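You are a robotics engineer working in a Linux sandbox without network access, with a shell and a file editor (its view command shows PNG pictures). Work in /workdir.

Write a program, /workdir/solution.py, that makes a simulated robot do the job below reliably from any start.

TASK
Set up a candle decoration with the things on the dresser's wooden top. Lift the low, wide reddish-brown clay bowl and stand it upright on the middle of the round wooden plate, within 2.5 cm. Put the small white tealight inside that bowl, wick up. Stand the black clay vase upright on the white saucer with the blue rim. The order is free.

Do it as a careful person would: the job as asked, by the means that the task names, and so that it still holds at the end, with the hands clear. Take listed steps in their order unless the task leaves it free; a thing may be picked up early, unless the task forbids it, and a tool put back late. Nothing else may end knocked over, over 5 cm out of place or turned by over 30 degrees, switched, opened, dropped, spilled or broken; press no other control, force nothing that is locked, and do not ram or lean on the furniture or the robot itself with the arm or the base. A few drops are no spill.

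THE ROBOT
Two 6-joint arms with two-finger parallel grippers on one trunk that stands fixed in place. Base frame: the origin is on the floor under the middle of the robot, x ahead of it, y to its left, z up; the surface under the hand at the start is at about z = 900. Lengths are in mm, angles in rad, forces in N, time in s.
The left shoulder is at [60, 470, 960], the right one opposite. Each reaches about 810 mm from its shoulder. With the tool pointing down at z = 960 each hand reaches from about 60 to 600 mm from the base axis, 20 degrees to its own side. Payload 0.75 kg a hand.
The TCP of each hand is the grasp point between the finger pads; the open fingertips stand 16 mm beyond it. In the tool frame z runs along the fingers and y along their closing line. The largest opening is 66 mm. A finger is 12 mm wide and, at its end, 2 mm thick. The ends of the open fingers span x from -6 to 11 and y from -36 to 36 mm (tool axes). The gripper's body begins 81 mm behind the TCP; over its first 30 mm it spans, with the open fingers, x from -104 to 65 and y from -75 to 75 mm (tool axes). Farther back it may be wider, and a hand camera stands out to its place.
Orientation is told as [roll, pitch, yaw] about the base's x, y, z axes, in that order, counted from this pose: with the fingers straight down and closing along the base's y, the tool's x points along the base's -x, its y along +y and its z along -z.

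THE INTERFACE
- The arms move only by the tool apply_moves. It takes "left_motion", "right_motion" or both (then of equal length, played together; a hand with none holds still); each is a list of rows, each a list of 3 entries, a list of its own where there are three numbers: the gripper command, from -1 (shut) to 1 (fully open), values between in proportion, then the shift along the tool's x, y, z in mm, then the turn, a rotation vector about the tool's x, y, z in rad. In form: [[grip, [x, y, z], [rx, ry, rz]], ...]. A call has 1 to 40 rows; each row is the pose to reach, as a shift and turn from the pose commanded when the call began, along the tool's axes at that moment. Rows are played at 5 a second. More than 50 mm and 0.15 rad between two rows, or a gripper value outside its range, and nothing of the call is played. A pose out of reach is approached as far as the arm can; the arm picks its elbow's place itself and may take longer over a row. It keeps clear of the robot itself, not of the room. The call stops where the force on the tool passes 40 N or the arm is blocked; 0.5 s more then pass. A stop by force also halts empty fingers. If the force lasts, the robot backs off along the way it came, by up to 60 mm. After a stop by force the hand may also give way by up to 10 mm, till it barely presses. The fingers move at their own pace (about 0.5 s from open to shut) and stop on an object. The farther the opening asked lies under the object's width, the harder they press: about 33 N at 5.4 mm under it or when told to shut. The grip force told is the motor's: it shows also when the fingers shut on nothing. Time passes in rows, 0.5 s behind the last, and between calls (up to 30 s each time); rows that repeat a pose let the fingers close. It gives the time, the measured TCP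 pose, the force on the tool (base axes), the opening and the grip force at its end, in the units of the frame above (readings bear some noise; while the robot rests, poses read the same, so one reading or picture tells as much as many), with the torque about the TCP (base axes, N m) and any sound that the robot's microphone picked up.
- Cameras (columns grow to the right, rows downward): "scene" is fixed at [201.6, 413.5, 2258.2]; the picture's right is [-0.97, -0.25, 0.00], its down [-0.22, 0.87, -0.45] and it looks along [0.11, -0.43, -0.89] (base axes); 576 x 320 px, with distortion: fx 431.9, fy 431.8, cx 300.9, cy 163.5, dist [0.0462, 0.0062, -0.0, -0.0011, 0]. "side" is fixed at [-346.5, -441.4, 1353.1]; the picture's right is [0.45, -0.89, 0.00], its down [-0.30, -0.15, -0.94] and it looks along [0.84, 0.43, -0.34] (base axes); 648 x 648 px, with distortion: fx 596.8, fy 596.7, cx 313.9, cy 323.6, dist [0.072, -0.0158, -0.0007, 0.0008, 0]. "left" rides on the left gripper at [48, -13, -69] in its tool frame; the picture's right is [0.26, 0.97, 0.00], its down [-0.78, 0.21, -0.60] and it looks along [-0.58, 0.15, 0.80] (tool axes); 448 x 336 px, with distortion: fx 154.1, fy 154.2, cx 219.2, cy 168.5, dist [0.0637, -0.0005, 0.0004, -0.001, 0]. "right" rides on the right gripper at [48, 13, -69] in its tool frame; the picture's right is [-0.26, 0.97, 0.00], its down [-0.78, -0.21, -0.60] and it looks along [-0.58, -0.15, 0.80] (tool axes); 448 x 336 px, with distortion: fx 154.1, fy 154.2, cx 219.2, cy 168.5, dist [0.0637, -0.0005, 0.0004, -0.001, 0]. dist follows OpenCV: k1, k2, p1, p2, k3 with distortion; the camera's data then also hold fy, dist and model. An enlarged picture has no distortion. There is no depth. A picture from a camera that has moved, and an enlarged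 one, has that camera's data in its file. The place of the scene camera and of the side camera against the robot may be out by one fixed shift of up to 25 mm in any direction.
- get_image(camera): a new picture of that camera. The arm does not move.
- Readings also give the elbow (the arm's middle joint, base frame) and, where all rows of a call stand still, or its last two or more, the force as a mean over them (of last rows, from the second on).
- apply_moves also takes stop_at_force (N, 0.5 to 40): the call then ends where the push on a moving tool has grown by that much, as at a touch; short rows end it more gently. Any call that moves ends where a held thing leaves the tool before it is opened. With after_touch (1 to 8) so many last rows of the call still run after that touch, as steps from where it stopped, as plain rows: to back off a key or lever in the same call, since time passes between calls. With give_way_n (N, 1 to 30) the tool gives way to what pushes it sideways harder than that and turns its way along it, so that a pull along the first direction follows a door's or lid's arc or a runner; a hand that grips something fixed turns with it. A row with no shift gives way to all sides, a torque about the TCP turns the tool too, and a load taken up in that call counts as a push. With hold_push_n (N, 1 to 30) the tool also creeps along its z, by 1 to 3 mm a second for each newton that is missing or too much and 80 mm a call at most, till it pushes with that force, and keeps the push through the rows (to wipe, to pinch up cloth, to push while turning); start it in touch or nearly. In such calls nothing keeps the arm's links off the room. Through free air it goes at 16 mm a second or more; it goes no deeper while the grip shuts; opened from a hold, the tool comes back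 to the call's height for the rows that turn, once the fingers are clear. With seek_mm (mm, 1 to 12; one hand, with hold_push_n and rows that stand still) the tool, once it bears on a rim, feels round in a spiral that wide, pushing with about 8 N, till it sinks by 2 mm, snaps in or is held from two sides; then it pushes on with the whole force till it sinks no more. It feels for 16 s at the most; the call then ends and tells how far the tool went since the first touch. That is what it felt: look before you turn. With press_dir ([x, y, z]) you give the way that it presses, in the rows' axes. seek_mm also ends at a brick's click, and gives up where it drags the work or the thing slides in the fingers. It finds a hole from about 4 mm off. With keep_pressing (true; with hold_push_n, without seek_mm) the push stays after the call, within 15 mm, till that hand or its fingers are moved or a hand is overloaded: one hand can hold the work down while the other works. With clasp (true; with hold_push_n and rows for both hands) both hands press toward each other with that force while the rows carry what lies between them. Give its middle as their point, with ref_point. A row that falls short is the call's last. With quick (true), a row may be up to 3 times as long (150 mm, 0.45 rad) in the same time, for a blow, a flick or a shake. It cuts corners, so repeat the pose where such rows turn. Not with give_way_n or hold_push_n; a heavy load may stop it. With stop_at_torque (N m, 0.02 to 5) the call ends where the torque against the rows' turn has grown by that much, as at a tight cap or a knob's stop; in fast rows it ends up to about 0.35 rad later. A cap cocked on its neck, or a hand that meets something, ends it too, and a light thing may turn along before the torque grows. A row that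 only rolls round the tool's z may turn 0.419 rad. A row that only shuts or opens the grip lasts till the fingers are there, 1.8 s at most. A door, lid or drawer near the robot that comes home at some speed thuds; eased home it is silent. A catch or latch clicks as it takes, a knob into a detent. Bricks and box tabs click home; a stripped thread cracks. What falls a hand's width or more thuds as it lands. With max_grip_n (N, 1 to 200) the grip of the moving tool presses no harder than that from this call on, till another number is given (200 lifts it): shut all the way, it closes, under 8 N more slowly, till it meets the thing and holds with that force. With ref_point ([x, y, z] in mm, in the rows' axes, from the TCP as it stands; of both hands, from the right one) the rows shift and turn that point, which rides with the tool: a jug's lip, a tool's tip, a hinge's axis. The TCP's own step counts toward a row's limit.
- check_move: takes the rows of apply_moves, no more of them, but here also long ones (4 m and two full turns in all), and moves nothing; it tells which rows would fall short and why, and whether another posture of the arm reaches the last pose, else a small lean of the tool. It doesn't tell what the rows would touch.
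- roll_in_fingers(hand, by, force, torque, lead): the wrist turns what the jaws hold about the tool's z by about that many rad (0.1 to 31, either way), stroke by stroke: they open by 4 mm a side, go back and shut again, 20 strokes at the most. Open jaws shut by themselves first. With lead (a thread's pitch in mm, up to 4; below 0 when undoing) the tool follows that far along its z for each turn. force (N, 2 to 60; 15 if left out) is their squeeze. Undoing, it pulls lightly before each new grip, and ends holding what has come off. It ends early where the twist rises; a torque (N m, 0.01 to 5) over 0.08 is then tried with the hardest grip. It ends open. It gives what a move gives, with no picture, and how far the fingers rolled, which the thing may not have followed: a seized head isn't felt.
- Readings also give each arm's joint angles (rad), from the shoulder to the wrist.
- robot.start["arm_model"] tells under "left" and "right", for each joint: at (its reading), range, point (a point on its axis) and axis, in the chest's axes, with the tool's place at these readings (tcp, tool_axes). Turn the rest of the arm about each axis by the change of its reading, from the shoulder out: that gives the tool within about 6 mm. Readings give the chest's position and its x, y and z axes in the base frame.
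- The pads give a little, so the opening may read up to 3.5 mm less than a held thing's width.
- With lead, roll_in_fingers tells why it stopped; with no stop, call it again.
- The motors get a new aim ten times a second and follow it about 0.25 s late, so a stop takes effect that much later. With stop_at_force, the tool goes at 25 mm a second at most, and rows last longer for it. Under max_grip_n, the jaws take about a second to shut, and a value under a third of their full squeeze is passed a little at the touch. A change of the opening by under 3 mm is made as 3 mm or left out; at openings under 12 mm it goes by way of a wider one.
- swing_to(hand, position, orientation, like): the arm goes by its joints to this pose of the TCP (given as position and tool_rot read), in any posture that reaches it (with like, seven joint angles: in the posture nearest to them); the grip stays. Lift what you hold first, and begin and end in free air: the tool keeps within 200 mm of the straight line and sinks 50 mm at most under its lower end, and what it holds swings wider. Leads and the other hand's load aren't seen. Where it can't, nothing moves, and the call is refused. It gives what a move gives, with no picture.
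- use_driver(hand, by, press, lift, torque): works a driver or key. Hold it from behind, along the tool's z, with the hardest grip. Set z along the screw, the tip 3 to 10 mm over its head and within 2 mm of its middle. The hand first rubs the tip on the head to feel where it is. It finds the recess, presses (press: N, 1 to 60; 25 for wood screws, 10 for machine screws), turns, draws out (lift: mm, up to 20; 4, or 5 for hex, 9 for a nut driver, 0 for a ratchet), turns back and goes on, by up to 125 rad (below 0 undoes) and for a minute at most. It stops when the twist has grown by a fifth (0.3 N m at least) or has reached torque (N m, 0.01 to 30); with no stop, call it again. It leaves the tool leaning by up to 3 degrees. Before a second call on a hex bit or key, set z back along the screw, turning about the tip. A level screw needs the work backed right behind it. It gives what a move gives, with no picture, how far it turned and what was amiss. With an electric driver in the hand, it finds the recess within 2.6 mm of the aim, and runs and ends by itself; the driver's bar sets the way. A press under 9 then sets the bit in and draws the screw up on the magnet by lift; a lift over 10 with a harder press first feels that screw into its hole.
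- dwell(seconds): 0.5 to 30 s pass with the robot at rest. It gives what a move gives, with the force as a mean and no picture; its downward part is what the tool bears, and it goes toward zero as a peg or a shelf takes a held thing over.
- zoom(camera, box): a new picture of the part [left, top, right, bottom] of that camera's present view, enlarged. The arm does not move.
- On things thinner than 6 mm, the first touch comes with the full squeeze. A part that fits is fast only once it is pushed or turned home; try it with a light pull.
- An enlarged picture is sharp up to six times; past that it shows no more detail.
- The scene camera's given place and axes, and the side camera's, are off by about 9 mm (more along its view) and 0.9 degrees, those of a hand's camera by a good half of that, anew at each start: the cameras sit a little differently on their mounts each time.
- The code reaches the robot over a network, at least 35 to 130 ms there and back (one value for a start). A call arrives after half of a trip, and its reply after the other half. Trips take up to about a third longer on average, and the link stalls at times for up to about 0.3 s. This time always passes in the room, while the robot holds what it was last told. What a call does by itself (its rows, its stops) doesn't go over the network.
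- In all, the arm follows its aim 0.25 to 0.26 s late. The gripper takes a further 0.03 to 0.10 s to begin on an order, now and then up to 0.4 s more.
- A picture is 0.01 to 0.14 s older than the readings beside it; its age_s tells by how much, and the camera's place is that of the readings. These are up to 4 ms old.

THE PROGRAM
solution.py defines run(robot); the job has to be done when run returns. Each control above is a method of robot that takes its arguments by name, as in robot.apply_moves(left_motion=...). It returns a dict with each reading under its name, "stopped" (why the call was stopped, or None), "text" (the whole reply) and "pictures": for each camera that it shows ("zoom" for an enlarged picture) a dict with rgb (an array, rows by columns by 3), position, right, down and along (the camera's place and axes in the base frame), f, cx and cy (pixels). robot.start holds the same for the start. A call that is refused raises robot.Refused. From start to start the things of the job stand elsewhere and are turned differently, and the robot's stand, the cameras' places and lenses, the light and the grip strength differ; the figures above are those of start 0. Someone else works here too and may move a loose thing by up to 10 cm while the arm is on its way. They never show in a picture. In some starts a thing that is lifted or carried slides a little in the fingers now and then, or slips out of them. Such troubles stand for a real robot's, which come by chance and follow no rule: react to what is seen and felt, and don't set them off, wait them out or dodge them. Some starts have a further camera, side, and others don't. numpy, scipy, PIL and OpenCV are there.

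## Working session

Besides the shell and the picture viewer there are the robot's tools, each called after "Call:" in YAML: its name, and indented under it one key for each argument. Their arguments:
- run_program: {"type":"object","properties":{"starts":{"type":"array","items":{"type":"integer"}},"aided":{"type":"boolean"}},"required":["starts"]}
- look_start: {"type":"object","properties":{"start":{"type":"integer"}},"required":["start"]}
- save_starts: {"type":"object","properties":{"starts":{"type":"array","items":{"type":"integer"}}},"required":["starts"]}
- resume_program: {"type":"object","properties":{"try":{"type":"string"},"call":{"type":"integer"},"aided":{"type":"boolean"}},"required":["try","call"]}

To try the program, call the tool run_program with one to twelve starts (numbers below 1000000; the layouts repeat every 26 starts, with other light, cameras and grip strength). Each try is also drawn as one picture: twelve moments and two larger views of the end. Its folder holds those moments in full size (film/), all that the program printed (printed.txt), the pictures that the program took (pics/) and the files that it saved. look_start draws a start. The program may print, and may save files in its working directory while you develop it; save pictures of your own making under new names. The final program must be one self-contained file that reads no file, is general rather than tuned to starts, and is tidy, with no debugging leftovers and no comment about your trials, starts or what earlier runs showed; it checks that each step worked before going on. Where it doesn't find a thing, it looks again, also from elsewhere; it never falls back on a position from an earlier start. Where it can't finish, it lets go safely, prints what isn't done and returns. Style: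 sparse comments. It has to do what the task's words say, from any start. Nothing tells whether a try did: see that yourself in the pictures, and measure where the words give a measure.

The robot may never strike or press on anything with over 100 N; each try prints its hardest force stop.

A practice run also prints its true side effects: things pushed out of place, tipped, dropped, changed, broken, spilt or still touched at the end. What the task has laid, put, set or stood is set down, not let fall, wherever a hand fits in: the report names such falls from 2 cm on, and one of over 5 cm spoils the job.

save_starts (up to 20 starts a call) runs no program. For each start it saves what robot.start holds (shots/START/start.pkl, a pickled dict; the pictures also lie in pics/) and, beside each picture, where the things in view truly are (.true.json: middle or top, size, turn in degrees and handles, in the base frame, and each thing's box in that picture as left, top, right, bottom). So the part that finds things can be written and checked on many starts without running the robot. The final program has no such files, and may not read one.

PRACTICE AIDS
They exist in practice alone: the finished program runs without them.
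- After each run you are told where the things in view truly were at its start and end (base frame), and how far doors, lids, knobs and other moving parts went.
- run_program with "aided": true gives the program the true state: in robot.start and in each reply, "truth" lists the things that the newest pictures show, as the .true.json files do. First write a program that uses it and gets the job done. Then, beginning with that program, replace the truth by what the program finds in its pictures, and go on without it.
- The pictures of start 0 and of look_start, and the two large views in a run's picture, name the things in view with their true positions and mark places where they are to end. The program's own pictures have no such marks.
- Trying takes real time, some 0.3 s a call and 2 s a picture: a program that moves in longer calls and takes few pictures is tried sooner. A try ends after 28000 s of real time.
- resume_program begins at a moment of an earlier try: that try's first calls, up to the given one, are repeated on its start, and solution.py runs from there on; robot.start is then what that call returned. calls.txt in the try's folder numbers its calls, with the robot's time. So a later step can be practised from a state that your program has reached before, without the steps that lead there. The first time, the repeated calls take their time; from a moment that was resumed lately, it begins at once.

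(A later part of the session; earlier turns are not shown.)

View /workdir/view/a.png

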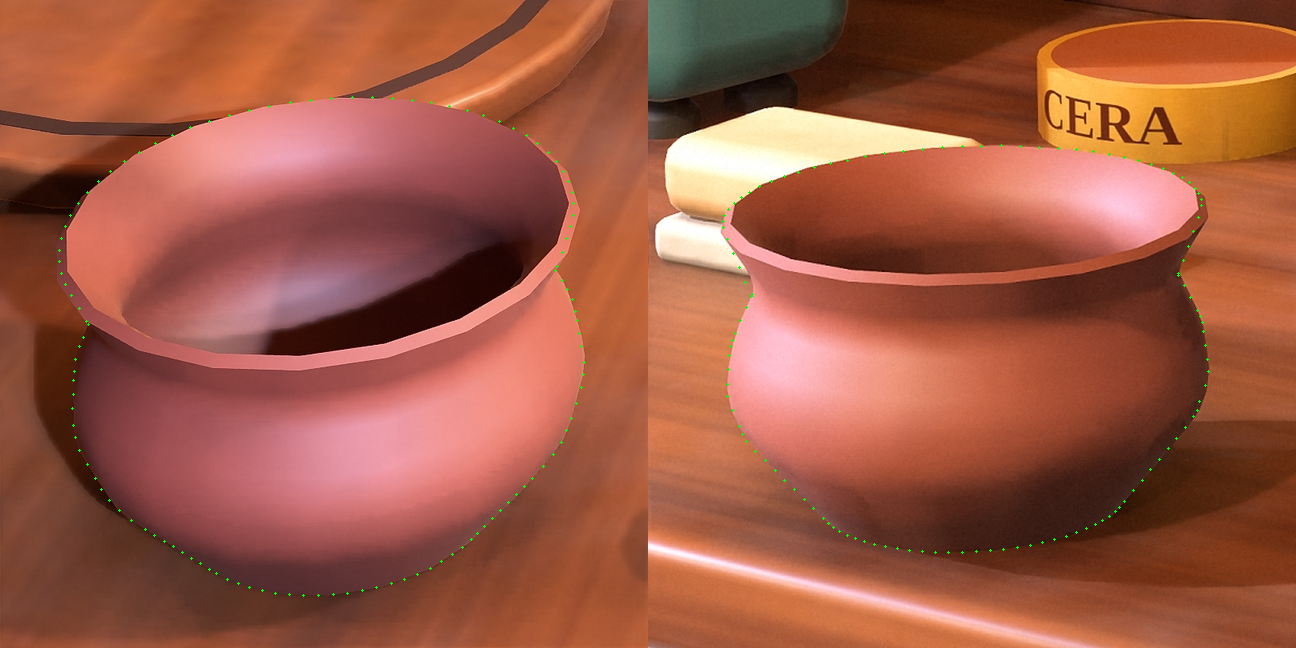

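View /workdir/view/b.png

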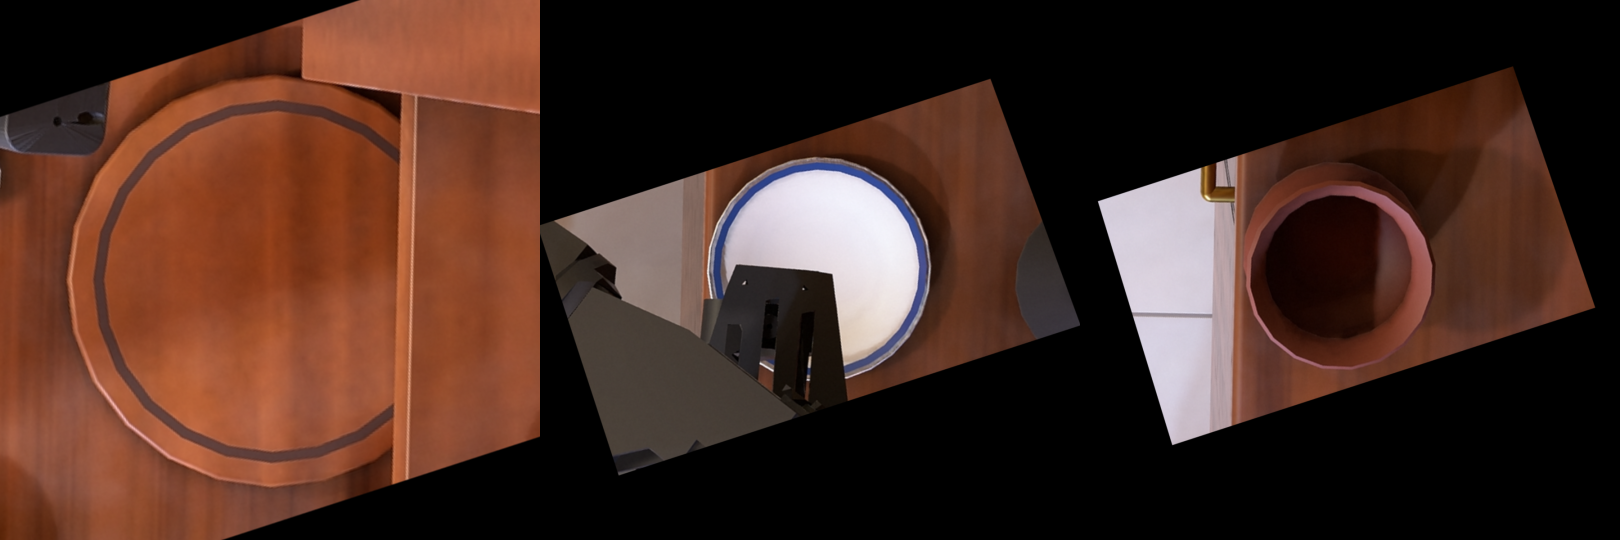

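```bash
cd /workdir
cat > dev/motion.py <<'E'
TOP = 900.0
DOWN = np.diag([-1.0, 1.0, -1.0])
UP = np.array([0.0, 0.0, 1.0])
WRIST, STRETCH, TIP, WIDE = 200.0, 598.0, 16.0, 66.0


def turn(v):
    return Rotation.from_rotvec(v).as_matrix()


def rotvec(R):
    return Rotation.from_matrix(R).as_rotvec()


def norm(v):
    return float(np.linalg.norm(v))


class Arm:
    """One arm. A pose is a TCP position, a tilt away from the shoulder and a roll."""

    def __init__(self, robot, side):
        self.robot, self.side = robot, side
        self.shoulder = np.array(robot.start["arm_model"][side]["point"][1]) + robot.start["chest position"]
        self.read(robot.start)
        self.grip = 1.0
        self.sync()

    def read(self, reply):
        get = lambda key: np.array(reply[f"{self.side}_{key}"], float)
        self.pos, self.force = get("position"), get("contact_force")
        self.rot = Rotation.from_euler("xyz", get("tool_rot")).as_matrix() @ DOWN
        self.gap = float(get("finger_gap"))
        self.reply = reply

    def sync(self):
        self.cmd_pos, self.cmd_rot, self.bias = self.pos.copy(), self.rot.copy(), np.zeros(3)
        self.aim = self.pos.copy()
        local = DOWN @ self.frame(self.pos, 0, 0) @ DOWN
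        M = self.frame(self.pos, 0, 0).T @ self.rot
        self.tilt = float(np.arctan2(-M[0, 2], M[2, 2]))
        M = self.frame(self.pos, self.tilt, 0).T @ self.rot
        self.roll = float(np.arctan2(M[1, 0], M[0, 0]))

    def heading(self, p):
        d = np.r_[np.asarray(p)[:2] - self.shoulder[:2], 0]
        return d / norm(d)

    def frame(self, p, tilt, roll):
        h = self.heading(p)
        return turn(UP * np.arctan2(h[1], h[0])) @ turn([0, -tilt, 0]) @ DOWN @ turn(UP * roll)

    def stretch(self, p, tilt):
        return norm(p - WRIST * self.frame(p, tilt, 0)[:, 2] - self.shoulder)

    def least_tilt(self, p, tilt=0.0):
        while self.stretch(p, tilt) > STRETCH and tilt < 1.4:
            tilt += 0.01
        return tilt

    def play(self, poses, **options):
        for i in range(0, len(poses), 40):
            part = poses[i:i + 40]
            rows = [[self.grip, (self.cmd_rot.T @ (p - self.cmd_pos)).tolist(), rotvec(self.cmd_rot.T @ R).tolist()]
                    for p, R in part]
            self.read(self.robot.apply_moves(**{f"{self.side}_motion": rows}, **options))
            if self.reply["stopped"]:
                print("STOPPED", self.reply["text"])
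                self.sync()
                return False
            self.cmd_pos, self.cmd_rot = part[-1]
        return True

    def go(self, p, tilt=None, roll=None, step=30.0, **options):
        p = np.array(p, float)
        tilt = self.tilt if tilt is None else tilt
        roll = self.roll if roll is None else roll
        a, b = np.r_[self.aim, self.tilt, self.roll], np.r_[p, tilt, roll]
        swing = np.arccos(np.clip(self.heading(a) @ self.heading(b), -1, 1)) + norm(b[3:] - a[3:])
        n = int(np.ceil(1.6 * max(norm(b[:3] - a[:3]) / step, swing / (step * 0.004), 0.1)))
        poses = []
        for u in (1 - np.cos(np.pi * np.arange(1, n + 1) / n)) / 2:
            q = a + u * (b - a)
            poses.append((q[:3] + self.bias, self.frame(q[:3], self.least_tilt(q[:3], q[3]), q[4])))
        self.aim, self.tilt, self.roll = p, tilt, roll
        return self.play(poses, **options)

    def settle(self, tol=1.0, tries=4):
        for _ in range(tries):
            miss = self.aim - self.pos
            if norm(miss) < tol:
                break
            self.bias = self.bias + miss
            self.go(self.aim)

    def fingers(self, gap, **options):
        self.grip = float(np.clip(2 * gap / WIDE - 1, -1, 1))
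        return self.play([(self.cmd_pos, self.cmd_rot)] * 4, **options)
E
cat > dev/aided1.py <<'E'
def run(robot):
    np.set_printoptions(precision=1,suppress=True,linewidth=200)
    log=[]; T={}
    def upd(r):
        for t in r.get('truth',[]):
            if 'centre' in t: T[t['name'].split()[-1] if t['name'] in ('clay bowl','black clay vase','wooden plate') else t['name']]=t
    upd(robot.start)
    L,R=Arm(robot,'left'),Arm(robot,'right')
    def base(n): return np.array([*T[n]['centre'][:2],T[n]['foot_top_z'][0]])
    def st(a,tag):
        upd(a.reply)
        print(tag,a.side,'t',a.reply['time'],'pos',a.pos,'miss',a.aim-a.pos,'bias',a.bias,'rot',np.degrees(rotvec(a.frame(a.aim,a.least_tilt(a.aim,a.tilt),a.roll).T@a.rot)),'F',a.force,'gap',a.gap,a.reply[a.side+'_finger_force'],'q',np.round(a.reply[a.side+'_joint angles'],2).tolist())
    def tr(n): print('   ',n,T[n]['centre'],T[n]['tilt'],T[n]['yaw'],T[n]['foot_top_z'])
    def pic(a,tag,cam=None,box=None):
        r=robot.zoom(camera=cam or a.side,box=box) if box else robot.get_image(camera=cam or a.side); upd(r)
        log.append(dict(tag=tag,side=a.side,cam=cam or a.side,pic=list(r['pictures'].values())[0],pos=a.pos,rot=a.rot,gap=a.gap,truth={k:dict(v) for k,v in T.items()}))
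    def side(a,tag,X,half=110):
        p=robot.start['pictures']['side']; Rm=np.array([p['right'],p['down'],p['along']]).T
        c=(np.array(X)-p['position'])@Rm
        u,v=p['f']*c[0]/c[2]+p['cx'],p['f']*c[1]/c[2]+p['cy']; h=p['f']*half/c[2]
        b=[int(max(0,u-h)),int(max(0,v-h)),int(min(648,u+h)),int(min(648,v+h))]
        if b[2]-b[0]>20 and b[3]-b[1]>20: pic(a,tag,'side',b)
    def park(a):
        h=a.heading(a.pos); d=norm((a.pos-a.shoulder)[:2])
        a.go(a.shoulder+h*min(d,300)+UP*170,0,0); a.go(a.shoulder+[130,0,170],0,0); st(a,'park')
    def dist(a,p): return norm((p-a.shoulder)[:2])
    def approach(a,p,tilt,roll):
        a.go(a.shoulder+a.heading(p)*300+UP*170,tilt,roll); a.go(p)
    try:
        park(L); park(R); pic(L,'park'); pic(R,'park'); pic(R,'park','scene')
        t,b=base('tealight'),base('bowl')
        a=min((L,R),key=lambda a:max(dist(a,t),dist(a,b)))
        d=b-t; h=a.heading(t); roll=-np.arctan2(h[0]*d[1]-h[1]*d[0],h[:2]@d[:2]); roll=(roll+np.pi/2)%np.pi-np.pi/2
        approach(a,t+UP*120,0,roll); st(a,'hover'); pic(a,'tea120')
        a.go(t+UP*70); a.settle(); st(a,'70'); pic(a,'tea70')
        a.go(t+UP*42); a.settle(); st(a,'42'); pic(a,'tea42')
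        a.go(t+UP*24); a.settle(); st(a,'24'); pic(a,'tea24'); side(a,'tea24',t,80); tr('tealight')
        a.fingers(0,max_grip_n=12); st(a,'shut'); tr('tealight')
        a.go(t+UP*112); st(a,'lift'); pic(a,'teaheld'); tr('tealight')
        a.go(b+UP*112,0,0); a.settle(); st(a,'over'); pic(a,'over112'); tr('tealight')
        a.go(b+UP*75); a.settle(); st(a,'75'); pic(a,'over75'); tr('tealight')
        a.go(b+UP*50); a.settle(); st(a,'50'); pic(a,'over50'); tr('tealight'); tr('bowl')
        for z in range(46,28,-3):
            a.go(b+UP*z); st(a,str(z)); tr('tealight'); tr('bowl')
            if a.pos[2]-a.aim[2]>4: break
        side(a,'in',b+UP*50,90); pic(a,'in')
        a.go(a.aim+UP*5); a.fingers(44); st(a,'open'); tr('tealight'); tr('bowl')
        a.go(b+UP*112); pic(a,'out'); tr('tealight'); tr('bowl')
        b,p=base('bowl'),base('plate')
        o=min((L,R),key=lambda a:max(dist(a,p),dist(a,b)))
        if o is not a: park(a)
        a=o; o=L if a is R else R
        tilt=np.radians(35); roll=np.pi/2*(1 if a is R else -1)
        def pinch(b):
            h=a.heading(b); z=a.frame(b,tilt,0)[:,2]
            return b-44.3*h+UP*53-TIP*z,z
        g,z=pinch(b)
        approach(a,g-90*z,tilt,roll); a.settle(); st(a,'b90'); pic(a,'b90'); a.fingers(38)
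        a.go(g-40*z); a.settle(); st(a,'b40'); pic(a,'b40')
        a.go(g); a.settle(); st(a,'b0'); pic(a,'b0'); side(a,'b0',b+UP*50,100); tr('bowl')
        a.fingers(0,max_grip_n=200); st(a,'shut'); tr('bowl')
        a.go(g+UP*35,step=8); st(a,'lift'); pic(a,'bheld'); side(a,'bheld',b+UP*70,100); tr('bowl'); tr('tealight')
        g,z=pinch(p+UP*16)
        a.go(g+UP*19,step=15); a.settle(); st(a,'overplate'); pic(a,'overplate'); tr('bowl'); tr('plate')
        for dz in range(14,-8,-3):
            a.go(g+UP*dz); st(a,str(dz)); tr('bowl')
            if a.pos[2]-a.aim[2]>4: break
        a.fingers(30); st(a,'open'); tr('bowl'); tr('tealight'); tr('plate')
        a.go(g-70*z,step=12); pic(a,'bdone'); tr('bowl'); a.fingers(66)
        park(a)
        a,o=R,L
        v,s=base('vase'),base('saucer'); tilt=np.radians(75)
        g=v+UP*151; h=a.heading(v)
        a.go(a.shoulder+h*250+UP*170,tilt,0); st(a,'v-start'); a.go(g-130*h); st(a,'v130'); pic(a,'v130')
        a.go(g-60*h); a.settle(); st(a,'v60'); pic(a,'v60')
        a.go(g,step=10); a.settle(); st(a,'v0'); pic(a,'v0'); side(a,'v0',g,120); tr('vase')
        a.fingers(0); st(a,'shut'); tr('vase')
        a.go(g+UP*30,step=8); st(a,'lift'); pic(a,'vheld'); tr('vase')
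        g=s+UP*158
        a.go(g+UP*23,step=15); a.settle(); st(a,'oversaucer'); tr('vase'); tr('saucer')
        ho=o.heading(s); approach(o,s-ho*230+UP*190,np.radians(45),0); st(o,'obs'); pic(o,'obs'); pic(o,'obs','scene'); side(a,'oversaucer',g-UP*70,140)
        for dz in range(14,-10,-3):
            a.go(g+UP*dz); st(a,str(dz)); tr('vase')
            if a.pos[2]-a.aim[2]>4: break
        a.fingers(66); st(a,'open'); tr('vase'); tr('saucer'); pic(o,'obs2')
        a.go(g-70*a.heading(s),step=10); st(a,'back'); tr('vase')
        a.go(a.aim+UP*90); st(a,'up'); park(o); a.go(a.shoulder+[130,0,170],0,0)
        pic(a,'end','scene')
        for n in ('bowl','tealight','plate','vase','saucer'): tr(n)
    finally:
        pickle.dump(log,open('log.pkl','wb'))
E
(echo "import numpy as np, pickle
from scipy.spatial.transform import Rotation
"; cat dev/motion.py dev/aided1.py) > solution.py
```

```text
(no output)
```

Call:
run_program:
  starts: [4]
  aided: true

```text
start 4: the program crashed; ended at 125 s after 96 calls; force stops 0; side effects: clay bowl was dropped, not set down; clay bowl was let fall 7 cm into its place; picture: runs/005_start4/film.png
truly, at the start (base frame, mm): clay bowl middle [408.0, 204.0, 934.0], turned -168.0 degrees; wooden plate middle [570.0, 0.0, 908.0], turned -90.0 degrees; tealight middle [321.0, 7.0, 908.0], turned 138.0 degrees; clay bowl top [408.0, 204.0, 905.0], turned -168.0 degrees; black clay vase middle [560.0, -260.0, 993.0], turned -90.0 degrees; saucer middle [348.0, -124.0, 908.0], turned -133.0 degrees; coin middle [430.0, -300.0, 901.0], turned -90.0 degrees; coin middle [450.0, -335.0, 901.0], turned -90.0 degrees; coin middle [430.0, -370.0, 901.0], turned -90.0 degrees; spare mate gourd middle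 [548.0, -68.0, 1363.0], turned -90.0 degrees; spare mate gourd middle [545.0, 33.0, 1363.0], turned -89.0 degrees; coin middle [450.0, -405.0, 901.0], turned -90.0 degrees; clay jug middle [564.0, 155.0, 1394.0], turned -90.0 degrees; dresser top drawer middle [447.0, -10.0, 747.0], slid to 0.0 (shut 0.0, open 310.0); felt polishing block middle [510.0, 420.0, 917.0], turned -90.0 degrees
truly, at the end (base frame, mm): clay bowl middle [384.0, 226.0, 934.0], turned -64.0 degrees; wooden plate middle [570.0, 0.0, 908.0], turned -90.0 degrees; tealight middle [413.0, 14.0, 908.0], turned 147.0 degrees; clay bowl top [384.0, 226.0, 905.0], turned -64.0 degrees; black clay vase middle [560.0, -260.0, 993.0], turned -90.0 degrees; saucer middle [348.0, -124.0, 908.0], turned -133.0 degrees; coin middle [430.0, -370.0, 901.0], turned -90.0 degrees; coin middle [430.0, -300.0, 901.0], turned -90.0 degrees; coin middle [450.0, -335.0, 901.0], turned -90.0 degrees; coin middle [450.0, -405.0, 901.0], turned -90.0 degrees; button tin lid middle [608.0, -450.0, 1024.0], turned to -0.0 degrees (shut 0.0, open 100.0); button tin middle [610.0, -450.0, 960.0], turned -90.0 degrees; coin tin lid middle [608.0, -590.0, 1024.0], turned to -0.0 degrees (shut 0.0, open 100.0); coin tin middle [610.0, -590.0, 960.0], turned -90.0 degrees; felt polishing block middle [510.0, 420.0, 917.0], turned -90.0 degrees; spare mate gourd middle [548.0, -68.0, 1363.0], turned -90.0 degrees
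truly, parts that move: dresser top drawer slides from 0 (shut) to 310 (open) mm: 0 at the start, 0 to 0 on the way, 0 at the end; radio tuning knob turns from 0 (shut) to 270 (open) degrees: 0 at the start, 0 to 0 on the way, 0 at the end; radio volume knob turns from 0 (shut) to 270 (open) degrees: 0 at the start, 0 to 0 on the way, 0 at the end; button tin lid turns from 0 (shut) to 100 (open) degrees: -0 at the start, -0 to -0 on the way, -0 at the end; coin tin lid turns from 0 (shut) to 100 (open) degrees: -0 at the start, -0 to -0 on the way, -0 at the end; dresser third drawer slides from 0 (shut) to 310 (open) mm: 0 at the start, 0 to 0 on the way, 0 at the end
.6 pos [ 529.6   35.5 1004.7] miss [ 1.1  0.7 -3.6] bias [1.2 0.3 8.3] rot [-0.6  0.5 -0.4] F [-16.1  14.6  -8.3] gap 0.0 23.3 q [0.74, 0.64, 0.0, 0.92, 0.01, 0.99, 1.57]
    bowl [384.0, 226.0, 934.0] 0 -64.0 [900.0, 967.0]
    plate [570.0, 0.0, 908.0] 0 -90.0 [900.0, 916.0]
14 left t 103.5 pos [ 530.9   34.8 1006.3] miss [ -0.2   1.4 -10.2] bias [1.2 0.3 8.3] rot [-0.2  0.4 -0.4] F [ 8.3 -7.5  7. ] gap 0.0 23.2 q [0.74, 0.64, 0.0, 0.91, 0.01, 0.98, 1.57]
    bowl [384.0, 226.0, 934.0] 0 -64.0 [900.0, 967.0]
open left t 105.0 pos [ 531.6   35.5 1005.1] miss [-0.9  0.7 -9. ] bias [1.2 0.3 8.3] rot [-0.2  0.3 -0.3] F [ 8.2 -7.9  6.9] gap 30.0 0.0 q [0.74, 0.64, 0.0, 0.92, 0.01, 0.98, 1.57]
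    bowl [384.0, 226.0, 934.0] 0 -64.0 [900.0, 967.0]
    tealight [413.0, 14.0, 908.0] 0 147.0 [900.0, 916.0]
    plate [570.0, 0.0, 908.0] 0 -90.0 [900.0, 916.0]
    bowl [384.0, 226.0, 934.0] 0 -64.0 [900.0, 967.0]
park left t 117.0 pos [ 192.5  470.4 1136.7] miss [-2.5 -0.4 -6.6] bias [1.2 0.3 8.3] rot [ 0.9 -0.5  0.4] F [ 7.4 -2.4  7.7] gap 66.0 0.1 q [-0.03, -0.7, 0.0, 1.9, 0.02, 1.94, -0.03]
v-start right t 122.4 pos [ 288.1 -375.4 1130.2] miss [ 2.4  2.2 -0.1] bias [0. 0. 0.] rot [-0.  -0.5  0.6] F [3.  0.4 5.3] gap 66.0 0.1 q [0.37, -1.12, 0.0, 2.57, 0.08, 0.38, -0.07]
v130 right t 124.4 pos [ 355.9 -346.3 1094.5] miss [ 84.2  36.  -43.5] bias [0. 0. 0.] rot [-0.  -0.1  0.6] F [-6.8 -3.2 -6. ] gap 66.0 0.1 q [0.39, -0.76, 0.0, 2.58, 0.17, 0.02, -0.16]
Traceback (most recent call last):
  File "solution.py", line 176, in run
    a.go(g-60*h); a.settle(); st(a,'v60'); pic(a,'v60')
                  ~~~~~~~~^^
  File "solution.py", line 97, in settle
    self.go(self.aim)
    ~~~~~~~^^^^^^^^^^
  File "solution.py", line 89, in go
    return self.play(poses, **options)
           ~~~~~~~~~^^^^^^^^^^^^^^^^^^
  File "solution.py", line 69, in play
    self.read(self.robot.apply_moves(**{f"{self.side}_motion": rows}, **options))
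              ~~~~~~~~~~~~~~~~~~~~~~^^^^^^^^^^^^^^^^^^^^^^^^^^^^^^^^^^^^^^^^^^^^
Refused: row 1 steps farther than a row can; nothing moved
```

```bash
cd /workdir; cut -c1-190 runs/005_start4/printed.txt | head -62
```

```text
park left t 6.8 pos [ 192.8  470.9 1128.2] miss [-2.8 -0.9  1.9] bias [0. 0. 0.] rot [1.  0.  0.5] F [ 6.9 -1.   3.5] gap 66.0 0.1 q [-0.03, -0.71, 0.0, 1.93, 0.02, 1.92, -0.04]
park right t 13.5 pos [ 191.3 -472.4 1129.8] miss [-1.3  2.4  0.3] bias [0. 0. 0.] rot [-0.9 -0.1 -0.3] F [6.8 0.4 5.6] gap 66.0 0.1 q [-0.04, -0.71, 0.0, 1.93, 0.02, 1.92, -0.04]
hover left t 23.1 pos [ 321.6    5.8 1021.7] miss [-0.6  1.2 -1.7] bias [0. 0. 0.] rot [-0.1  0.1  0.1] F [-14.5  26.4 -11.2] gap 66.0 0.0 q [1.06, 0.72, 0.0, 0.6, -0.0, 1.82, -0.93]
70 left t 27.4 pos [321.5   6.3 970.7] miss [-0.5  0.7 -0.7] bias [-1.1  0.5  9.3] rot [1.  0.9 0.2] F [ 13.5 -21.2   5.7] gap 66.0 0.0 q [1.06, 0.69, 0.0, 0.82, -0.0, 1.65, -0.93]
42 left t 31.6 pos [321.1   6.3 946.9] miss [-0.1  0.7 -4.9] bias [ 1.   0.8 14.3] rot [1.  0.9 0.2] F [ 10.4 -20.5   3.7] gap 66.0 0.1 q [1.06, 0.69, 0.0, 0.9, -0.0, 1.57, -0.93]
24 left t 34.8 pos [321.1   7.7 923.7] miss [-0.1 -0.7  0.3] bias [ 0.2 -0.9 11.4] rot [0.9 0.8 0.2] F [-4.8 10.3 -8. ] gap 66.0 0.1 q [1.06, 0.69, 0.0, 0.98, -0.0, 1.49, -0.93]
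    tealight [413.0, 14.0, 908.0] 0 147.0 [900.0, 916.0]
shut left t 40.3 pos [321.    6.5 927.2] miss [ 0.   0.5 -3.2] bias [ 0.2 -0.9 11.4] rot [0.7 0.7 0.2] F [ 3.3 -6.  -0.2] gap 0.2 0.1 q [1.06, 0.69, 0.0, 0.97, -0.0, 1.5, -0.93]
    tealight [413.0, 14.0, 908.0] 0 147.0 [900.0, 916.0]
lift left t 41.9 pos [ 320.1    7.5 1024.9] miss [  0.9  -0.5 -12.9] bias [ 0.2 -0.9 11.4] rot [-0.3 -0.1  0.2] F [-14.2  26.5 -11.8] gap 0.2 0.0 q [1.06, 0.7, 0.0, 0.62, -0.0, 1.81, -0.93]
    tealight [413.0, 14.0, 908.0] 0 147.0 [900.0, 916.0]
over left t 46.9 pos [ 408.3  204.2 1012.7] miss [-0.3 -0.2 -0.7] bias [-0.3  3.   9.1] rot [ 0.3  1.5 -0.2] F [ 16.4 -13.1   5.2] gap 0.2 0.2 q [0.65, 0.29, 0.0, 1.34, 0.0, 1.54, -0.0]
    tealight [413.0, 14.0, 908.0] 0 147.0 [900.0, 916.0]
75 left t 49.5 pos [408.2 204.9 974.9] miss [-0.2 -0.9  0.1] bias [-0.4  1.3  0.1] rot [ 0.3  0.3 -0.2] F [ 9.1 -4.9  5.6] gap 0.2 0.1 q [0.65, 0.29, 0.0, 1.46, 0.0, 1.39, -0.0]
    tealight [413.0, 14.0, 908.0] 0 147.0 [900.0, 916.0]
50 left t 51.4 pos [407.7 203.8 949.6] miss [0.3 0.2 0.4] bias [-0.6  1.8 -7.6] rot [ 0.3 -0.6 -0.2] F [ 2.9 -1.5  6.1] gap 0.2 0.0 q [0.65, 0.3, 0.0, 1.53, 0.0, 1.3, -0.0]
    tealight [413.0, 14.0, 908.0] 0 147.0 [900.0, 916.0]
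    bowl [408.0, 204.0, 934.0] 0 -168.0 [900.0, 967.0]
46 left t 52.2 pos [407.4 203.9 944.7] miss [0.6 0.1 1.3] bias [-0.6  1.8 -7.6] rot [ 0.3 -0.5 -0.2] F [ 3.  -3.1  6. ] gap 0.2 0.0 q [0.65, 0.31, 0.0, 1.54, 0.0, 1.28, -0.0]
    tealight [413.0, 14.0, 908.0] 0 147.0 [900.0, 916.0]
    bowl [408.0, 204.0, 934.0] 0 -168.0 [900.0, 967.0]
43 left t 53.0 pos [407.4 203.9 942.2] miss [0.6 0.1 0.8] bias [-0.6  1.8 -7.6] rot [ 0.3 -0.5 -0.2] F [ 1.8 -2.5  7.2] gap 0.2 0.0 q [0.65, 0.31, 0.0, 1.55, 0.0, 1.27, -0.0]
    tealight [413.0, 14.0, 908.0] 0 147.0 [900.0, 916.0]
    bowl [408.0, 204.0, 934.0] 0 -168.0 [900.0, 967.0]
40 left t 53.8 pos [407.5 204.2 940. ] miss [ 0.5 -0.2  0. ] bias [-0.6  1.8 -7.6] rot [ 0.3 -0.6 -0.2] F [ 4.1 -2.3  6.5] gap 0.2 0.1 q [0.65, 0.31, 0.0, 1.56, 0.0, 1.26, -0.0]
    tealight [413.0, 14.0, 908.0] 0 147.0 [900.0, 916.0]
    bowl [408.0, 204.0, 934.0] 0 -168.0 [900.0, 967.0]
37 left t 54.5 pos [407.4 204.1 937.4] miss [ 0.6 -0.1 -0.4] bias [-0.6  1.8 -7.6] rot [ 0.3 -0.6 -0.2] F [ 3.2 -1.7  6.2] gap 0.2 0.1 q [0.65, 0.31, 0.0, 1.56, 0.0, 1.26, -0.0]
    tealight [413.0, 14.0, 908.0] 0 147.0 [900.0, 916.0]
    bowl [408.0, 204.0, 934.0] 0 -168.0 [900.0, 967.0]
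34 left t 55.3 pos [407.8 203.7 933.7] miss [0.2 0.3 0.3] bias [-0.6  1.8 -7.6] rot [ 0.3 -0.5 -0.2] F [ 2.8 -2.2  5.5] gap 0.2 0.1 q [0.65, 0.32, 0.0, 1.56, 0.0, 1.25, -0.0]
    tealight [413.0, 14.0, 908.0] 0 147.0 [900.0, 916.0]
    bowl [408.0, 204.0, 934.0] 0 -168.0 [900.0, 967.0]
31 left t 56.1 pos [408.1 203.4 930.2] miss [-0.1  0.6  0.8] bias [-0.6  1.8 -7.6] rot [ 0.3 -0.5 -0.2] F [ 3.2 -2.7  6.7] gap 0.2 0.0 q [0.65, 0.32, 0.0, 1.57, 0.0, 1.24, -0.0]
    tealight [413.0, 14.0, 908.0] 0 147.0 [900.0, 916.0]
    bowl [408.0, 204.0, 934.0] 0 -168.0 [900.0, 967.0]
open left t 63.2 pos [406.9 204.6 930.1] miss [ 1.1 -0.6  5.9] bias [-0.6  1.8 -7.6] rot [ 0.3 -0.  -0.2] F [-5.3  4.7 -0.5] gap 27.1 0.0 q [0.65, 0.33, 0.0, 1.57, 0.0, 1.25, -0.0]
    tealight [413.0, 14.0, 908.0] 0 147.0 [900.0, 916.0]
    bowl [407.0, 205.0, 934.0] 1 -168.0 [900.0, 969.0]
    tealight [413.0, 14.0, 908.0] 0 147.0 [900.0, 916.0]
    bowl [408.0, 204.0, 991.0] 2 -169.0 [955.0, 1026.0]
b90 left t 74.3 pos [ 326.8  267.4 1096.1] miss [-2.3  0.4 -1.3] bias [ 1.7 -1.3  1.9] rot [-0.   0.2 -0.3] F [ 2.2 -4.4  1.7] gap 27.2 0.1 q [0.65, -0.46, 0.0, 2.02, 0.01, 0.97, 1.56]
b40 left t 84.8 pos [ 346.9  250.9 1050.7] miss [ 0.4 -0.5  3.2] bias [ 1.1 -0.9 -0.1] rot [-0.1  0.1 -0.3] F [-4.   1.6 -6.6] gap 27.3 0.0 q [0.65, -0.36, 0.0, 2.09, 0.01, 0.8, 1.57]
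b0 left t 89.2 pos [ 366.2  237.7 1019.2] miss [-0.7 -1.2  1.9] bias [ 2.3 -0.7 -0.6] rot [-0.1  0.1 -0.5] F [-3.2  3.4 -5. ] gap 27.3 0.1 q [0.64, -0.26, 0.0, 2.11, 0.01, 0.68, 1.56]
    bowl [364.0, 243.0, 1022.0] 34 -82.0 [955.0, 1088.0]
shut left t 90.9 pos [ 365.5  236.8 1019.5] miss [ 0.  -0.3  1.6] bias [ 2.3 -0.7 -0.6] rot [ 0.   0.5 -0.1] F [-0.9 -0.7  0.4] gap 0.0 24.0 q [0.64, -0.26, 0.0, 2.11, 0.02, 0.68, 1.55]
    bowl [385.0, 226.0, 935.0] 2 -64.0 [899.0, 971.0]
lift left t 92.9 pos [ 366.2  236.1 1047. ] miss [-0.7  0.4  9.1] bias [ 2.3 -0.7 -0.6] rot [-0.7  0.6 -0.2] F [ -0.5   0.6 -10.1] gap 0.0 23.7 q [0.64, -0.27, 0.0, 2.02, 0.02, 0.79, 1.55]
    bowl [384.0, 226.0, 934.0] 0 -64.0 [900.0, 967.0]
    tealight [413.0, 14.0, 908.0] 0 147.0 [900.0, 916.0]
overplate left t 102.6 pos [ 529.6   35.5 1004.7] miss [ 1.1  0.7 -3.6] bias [1.2 0.3 8.3] rot [-0.6  0.5 -0.4] F [-16.1  14.6  -8.3] gap 0.0 23.3 q [0.74, 0.64, 0.0, 0.92, 0.01, 0.99, 1.57]
    bowl [384.0, 226.0, 934.0] 0 -64.0 [900.0, 967.0]
    plate [570.0, 0.0, 908.0] 0 -90.0 [900.0, 916.0]
14 left t 103.5 pos [ 530.9   34.8 1006.3] miss [ -0.2   1.4 -10.2] bias [1.2 0.3 8.3] rot [-0.2  0.4 -0.4] F [ 8.3 -7.5  7. ] gap 0.0 23.2 q [0.74, 0.64, 0.0, 0.91, 0.01, 0.98, 1.57]
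    bowl [384.0, 226.0, 934.0] 0 -64.0 [900.0, 967.0]
open left t 105.0 pos [ 531.6   35.5 1005.1] miss [-0.9  0.7 -9. ] bias [1.2 0.3 8.3] rot [-0.2  0.3 -0.3] F [ 8.2 -7.9  6.9] gap 30.0 0.0 q [0.74, 0.64, 0.0, 0.92, 0.01, 0.98, 1.57]
    bowl [384.0, 226.0, 934.0] 0 -64.0 [900.0, 967.0]
    tealight [413.0, 14.0, 908.0] 0 147.0 [900.0, 916.0]
    plate [570.0, 0.0, 908.0] 0 -90.0 [900.0, 916.0]
    bowl [384.0, 226.0, 934.0] 0 -64.0 [900.0, 967.0]
park left t 117.0 pos [ 192.5  470.4 1136.7] miss [-2.5 -0.4 -6.6] bias [1.2 0.3 8.3] rot [ 0.9 -0.5  0.4] F [ 7.4 -2.4  7.7] gap 66.0 0.1 q [-0.03, -0.7, 0.0, 1.9, 0.02, 1.94, -0.03]
v-start right t 122.4 pos [ 288.1 -375.4 1130.2] miss [ 2.4  2.2 -0.1] bias [0. 0. 0.] rot [-0.  -0.5  0.6] F [3.  0.4 5.3] gap 66.0 0.1 q [0.37, -1.12, 0.0, 2.57, 0.08, 0.38, -0.07]
```

View /workdir/runs/005_start4/film.png

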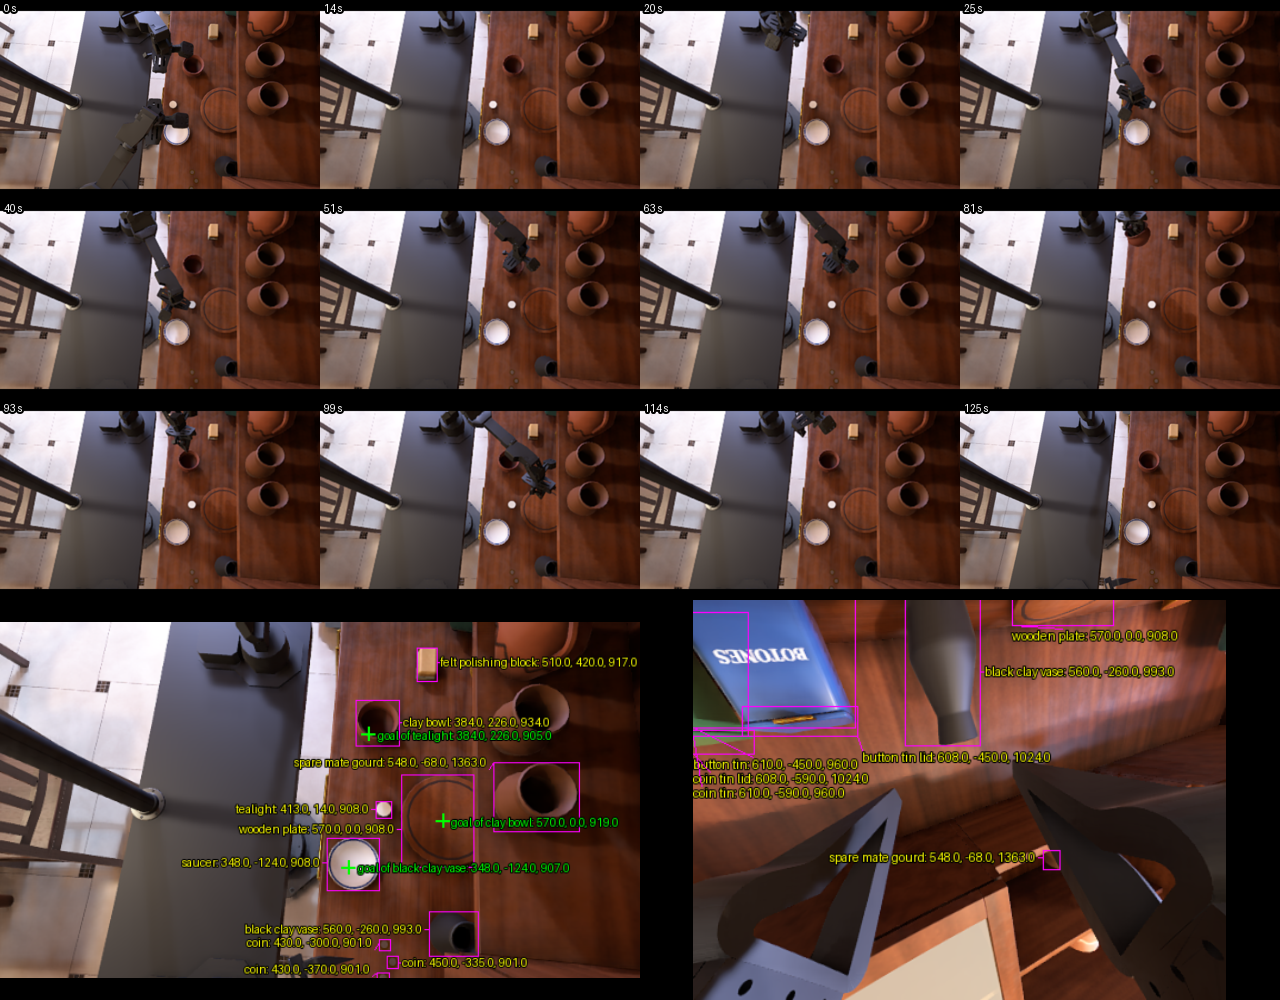

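```bash
cd /workdir
cat > dev/motion.py <<'E'
TOP = 900.0
DOWN = np.diag([-1.0, 1.0, -1.0])
UP = np.array([0.0, 0.0, 1.0])
STRETCH, TIP, WIDE = 596.0, 16.0, 66.0


def turn(v):
    return Rotation.from_rotvec(v).as_matrix()


def rotvec(R):
    return Rotation.from_matrix(R).as_rotvec()


def norm(v):
    return float(np.linalg.norm(v))


class Arm:
    """One arm. A pose is a TCP position, a tilt away from the shoulder and a roll."""

    def __init__(self, robot, side):
        self.robot, self.side = robot, side
        model = robot.start["arm_model"][side]
        chain = np.array([model["point"][i] for i in (1, 3, 5)] + [model["tcp"]])
        self.shoulder = chain[0] + robot.start["chest position"]
        self.upper, self.fore, self.hand = np.linalg.norm(np.diff(chain, axis=0), axis=1)
        self.lag = np.outer([-1, 1], [0.002, 0.012, 0.012, 0.012, 0.012, 0.004])
        self.grip = 1.0
        self.read(robot.start)
        self.sync()

    def read(self, reply):
        get = lambda key: np.array(reply[f"{self.side}_{key}"], float)
        self.pos, self.force = get("position"), get("contact_force")
        self.rot = Rotation.from_euler("xyz", get("tool_rot")).as_matrix() @ DOWN
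        self.gap = float(get("finger_gap"))
        self.q = self.joints(self.pos, self.rot)
        self.reply = reply

    def sync(self):
        self.cmd = self.pos, self.rot
        self.aim, self.tilt = self.pos, np.pi - self.q[[1, 2, 4]].sum()
        M = self.frame(self.pos, self.tilt, 0).T @ self.rot
        self.roll = float(np.arctan2(M[1, 0], M[0, 0]))

    def joints(self, p, R):
        w = p - self.hand * R[:, 2] - self.shoulder
        a, b = self.upper, self.fore
        elbow = np.arccos(np.clip((w @ w - a * a - b * b) / (2 * a * b), -1, 1))
        lift = np.arctan2(norm(w[:2]), w[2]) - np.arctan2(b * np.sin(elbow), a + b * np.cos(elbow))
        waist = np.arctan2(w[1], w[0])
        wrist = Rotation.from_euler("ZY", [waist, lift + elbow]).as_matrix().T @ R
        return np.r_[waist, lift, elbow, Rotation.from_matrix(wrist).as_euler("ZYZ")]

    def pose(self, q):
        upper, fore = Rotation.from_euler("ZY", [[q[0], q[1]], [q[0], q[1] + q[2]]]).as_matrix()
        R = fore @ Rotation.from_euler("ZYZ", q[3:]).as_matrix()
        return self.shoulder + self.upper * upper[:, 2] + self.fore * fore[:, 2] + self.hand * R[:, 2], R

    def heading(self, p):
        d = np.r_[np.asarray(p)[:2] - self.shoulder[:2], 0]
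        return d / norm(d)

    def frame(self, p, tilt, roll):
        h = self.heading(p)
        return Rotation.from_euler("ZYZ", [np.arctan2(h[1], h[0]), np.pi - tilt, roll]).as_matrix()

    def least_tilt(self, p, tilt=0.0):
        while norm(p - self.hand * self.frame(p, tilt, 0)[:, 2] - self.shoulder) > STRETCH and tilt < 1.3:
            tilt += 0.005
        return tilt

    def play(self, poses, **options):
        for i in range(0, len(poses), 40):
            part = poses[i:i + 40]
            p0, R0 = self.cmd
            rows = [[self.grip, (R0.T @ (p - p0)).tolist(), rotvec(R0.T @ R).tolist()] for p, R in part]
            self.read(self.robot.apply_moves(**{f"{self.side}_motion": rows}, **options))
            if self.reply["stopped"] or "short" in self.reply["text"]:
                print("STOPPED", self.reply["text"])
                self.sync()
                return False
            self.cmd = part[-1]
        return True

    def go(self, p, tilt=None, roll=None, step=30.0, learn=True, **options):
        p = np.array(p, float)
        tilt = self.tilt if tilt is None else tilt
        roll = self.roll if roll is None else roll
        a, b = np.r_[self.aim, self.tilt, self.roll], np.r_[p, tilt, roll]
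        swing = np.arccos(np.clip(self.heading(a) @ self.heading(b), -1, 1)) + norm(b[3:] - a[3:])
        n = int(np.ceil(1.5 * max(norm(b[:3] - a[:3]) / step, swing / (step * 0.0035), 0.1)))
        start = last = self.q
        poses = []
        for u in (1 - np.cos(np.pi * np.arange(1, n + 1) / n)) / 2:
            s = a + u * (b - a)
            q = self.joints(s[:3], self.frame(s[:3], self.least_tilt(s[:3], s[3]), s[4]))
            moves = abs(q - last) > 0.001
            if not poses:
                way = np.zeros(6)
            way = np.where(moves, np.sign(q - last), way)
            last = np.where(moves, q, last)
            command = q + self.lag.mean(0) + way * (self.lag[1] - self.lag[0]) / 2
            poses.append(self.pose(command))
        self.aim, self.tilt, self.roll = p, tilt, roll
        done = self.play(poses, **options)
        self.dbg = (way, q - start, command - self.q, q - self.q)
        if done and learn:
            for j in np.flatnonzero(way * (self.q - start) > 0.003):
                self.lag[int(way[j] > 0), j] = command[j] - self.q[j]
        return done

    def rest(self):
        return self.pose(self.q + self.lag.mean(0))

    def fingers(self, gap, rows=3, **options):
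        self.grip = float(np.clip(2 * gap / WIDE - 1, -1, 1))
        return self.play([self.rest()] * rows, **options)
E
cat > dev/char1.py <<'E'
def run(robot):
    np.set_printoptions(precision=1,suppress=True,linewidth=220)
    a=Arm(robot,'right'); print(a.upper,a.fore,a.hand,a.shoulder)
    def st(tag):
        w,d,l,e=a.dbg
        print('%6s t%.1f'%(tag,a.reply['time']),'miss',a.aim-a.pos,'F',a.force.round(),'move',(d*1e3).round().astype(int),'lag',(l*1e3).round().astype(int),'err',(e*1e3).round().astype(int))
    h=a.heading(a.pos)
    a.go(a.shoulder+h*300+UP*170,0,0); st('in')
    p,R=a.cmd
    r=robot.swing_to(hand='right',position=p.tolist(),orientation=Rotation.from_matrix(R@DOWN).as_euler('xyz').tolist()); print(r['text']); a.read(r); print(p-a.pos)
    h=np.array([.5,.866,0])
    P=lambda r,z:a.shoulder*[1,1,0]+h*r+UP*z
    for r,z in [(400,1050),(400,1020),(400,1000),(400,996),(400,992),(400,995),(403,995),(400,995),(520,1000),(520,1000),(520,980),(520,977),(520,974),(520,977),(523,977),(520,977),(520,977)]:
        a.go(P(r,z)); st('%d,%d'%(r,z))
    for i in range(2):
        a.read(robot.dwell(seconds=1)); print('dwell',a.aim-a.pos,a.force)
    a.fingers(66); print('rest',a.aim-a.pos,a.force)
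    a.read(robot.dwell(seconds=2)); print('dwell',a.aim-a.pos,a.force)
    global STRETCH
    STRETCH=604
    for r,z in [(540,977),(550,977),(558,977),(563,977),(540,977)]:
        a.go(P(r,z)); st('%d,%d'%(r,z))
    STRETCH=596
    a.go(P(300,1080),np.radians(55)); st('t55')
    a.go(P(280,1055)); st('t55'); print(a.reply['right_joint angles'])
    a.go(P(450,1055)); st('t55'); print(a.reply['right_joint angles'])
    a.go(P(450,1055)); st('t55')
    a.go(P(450,1052)); st('t55')
    a.go(P(450,1052)+[3,-2,0]); st('t55')
E
(echo "import numpy as np, pickle
from scipy.spatial.transform import Rotation
"; cat dev/motion.py dev/char1.py) > solution.py
```

```text
(no output)
```

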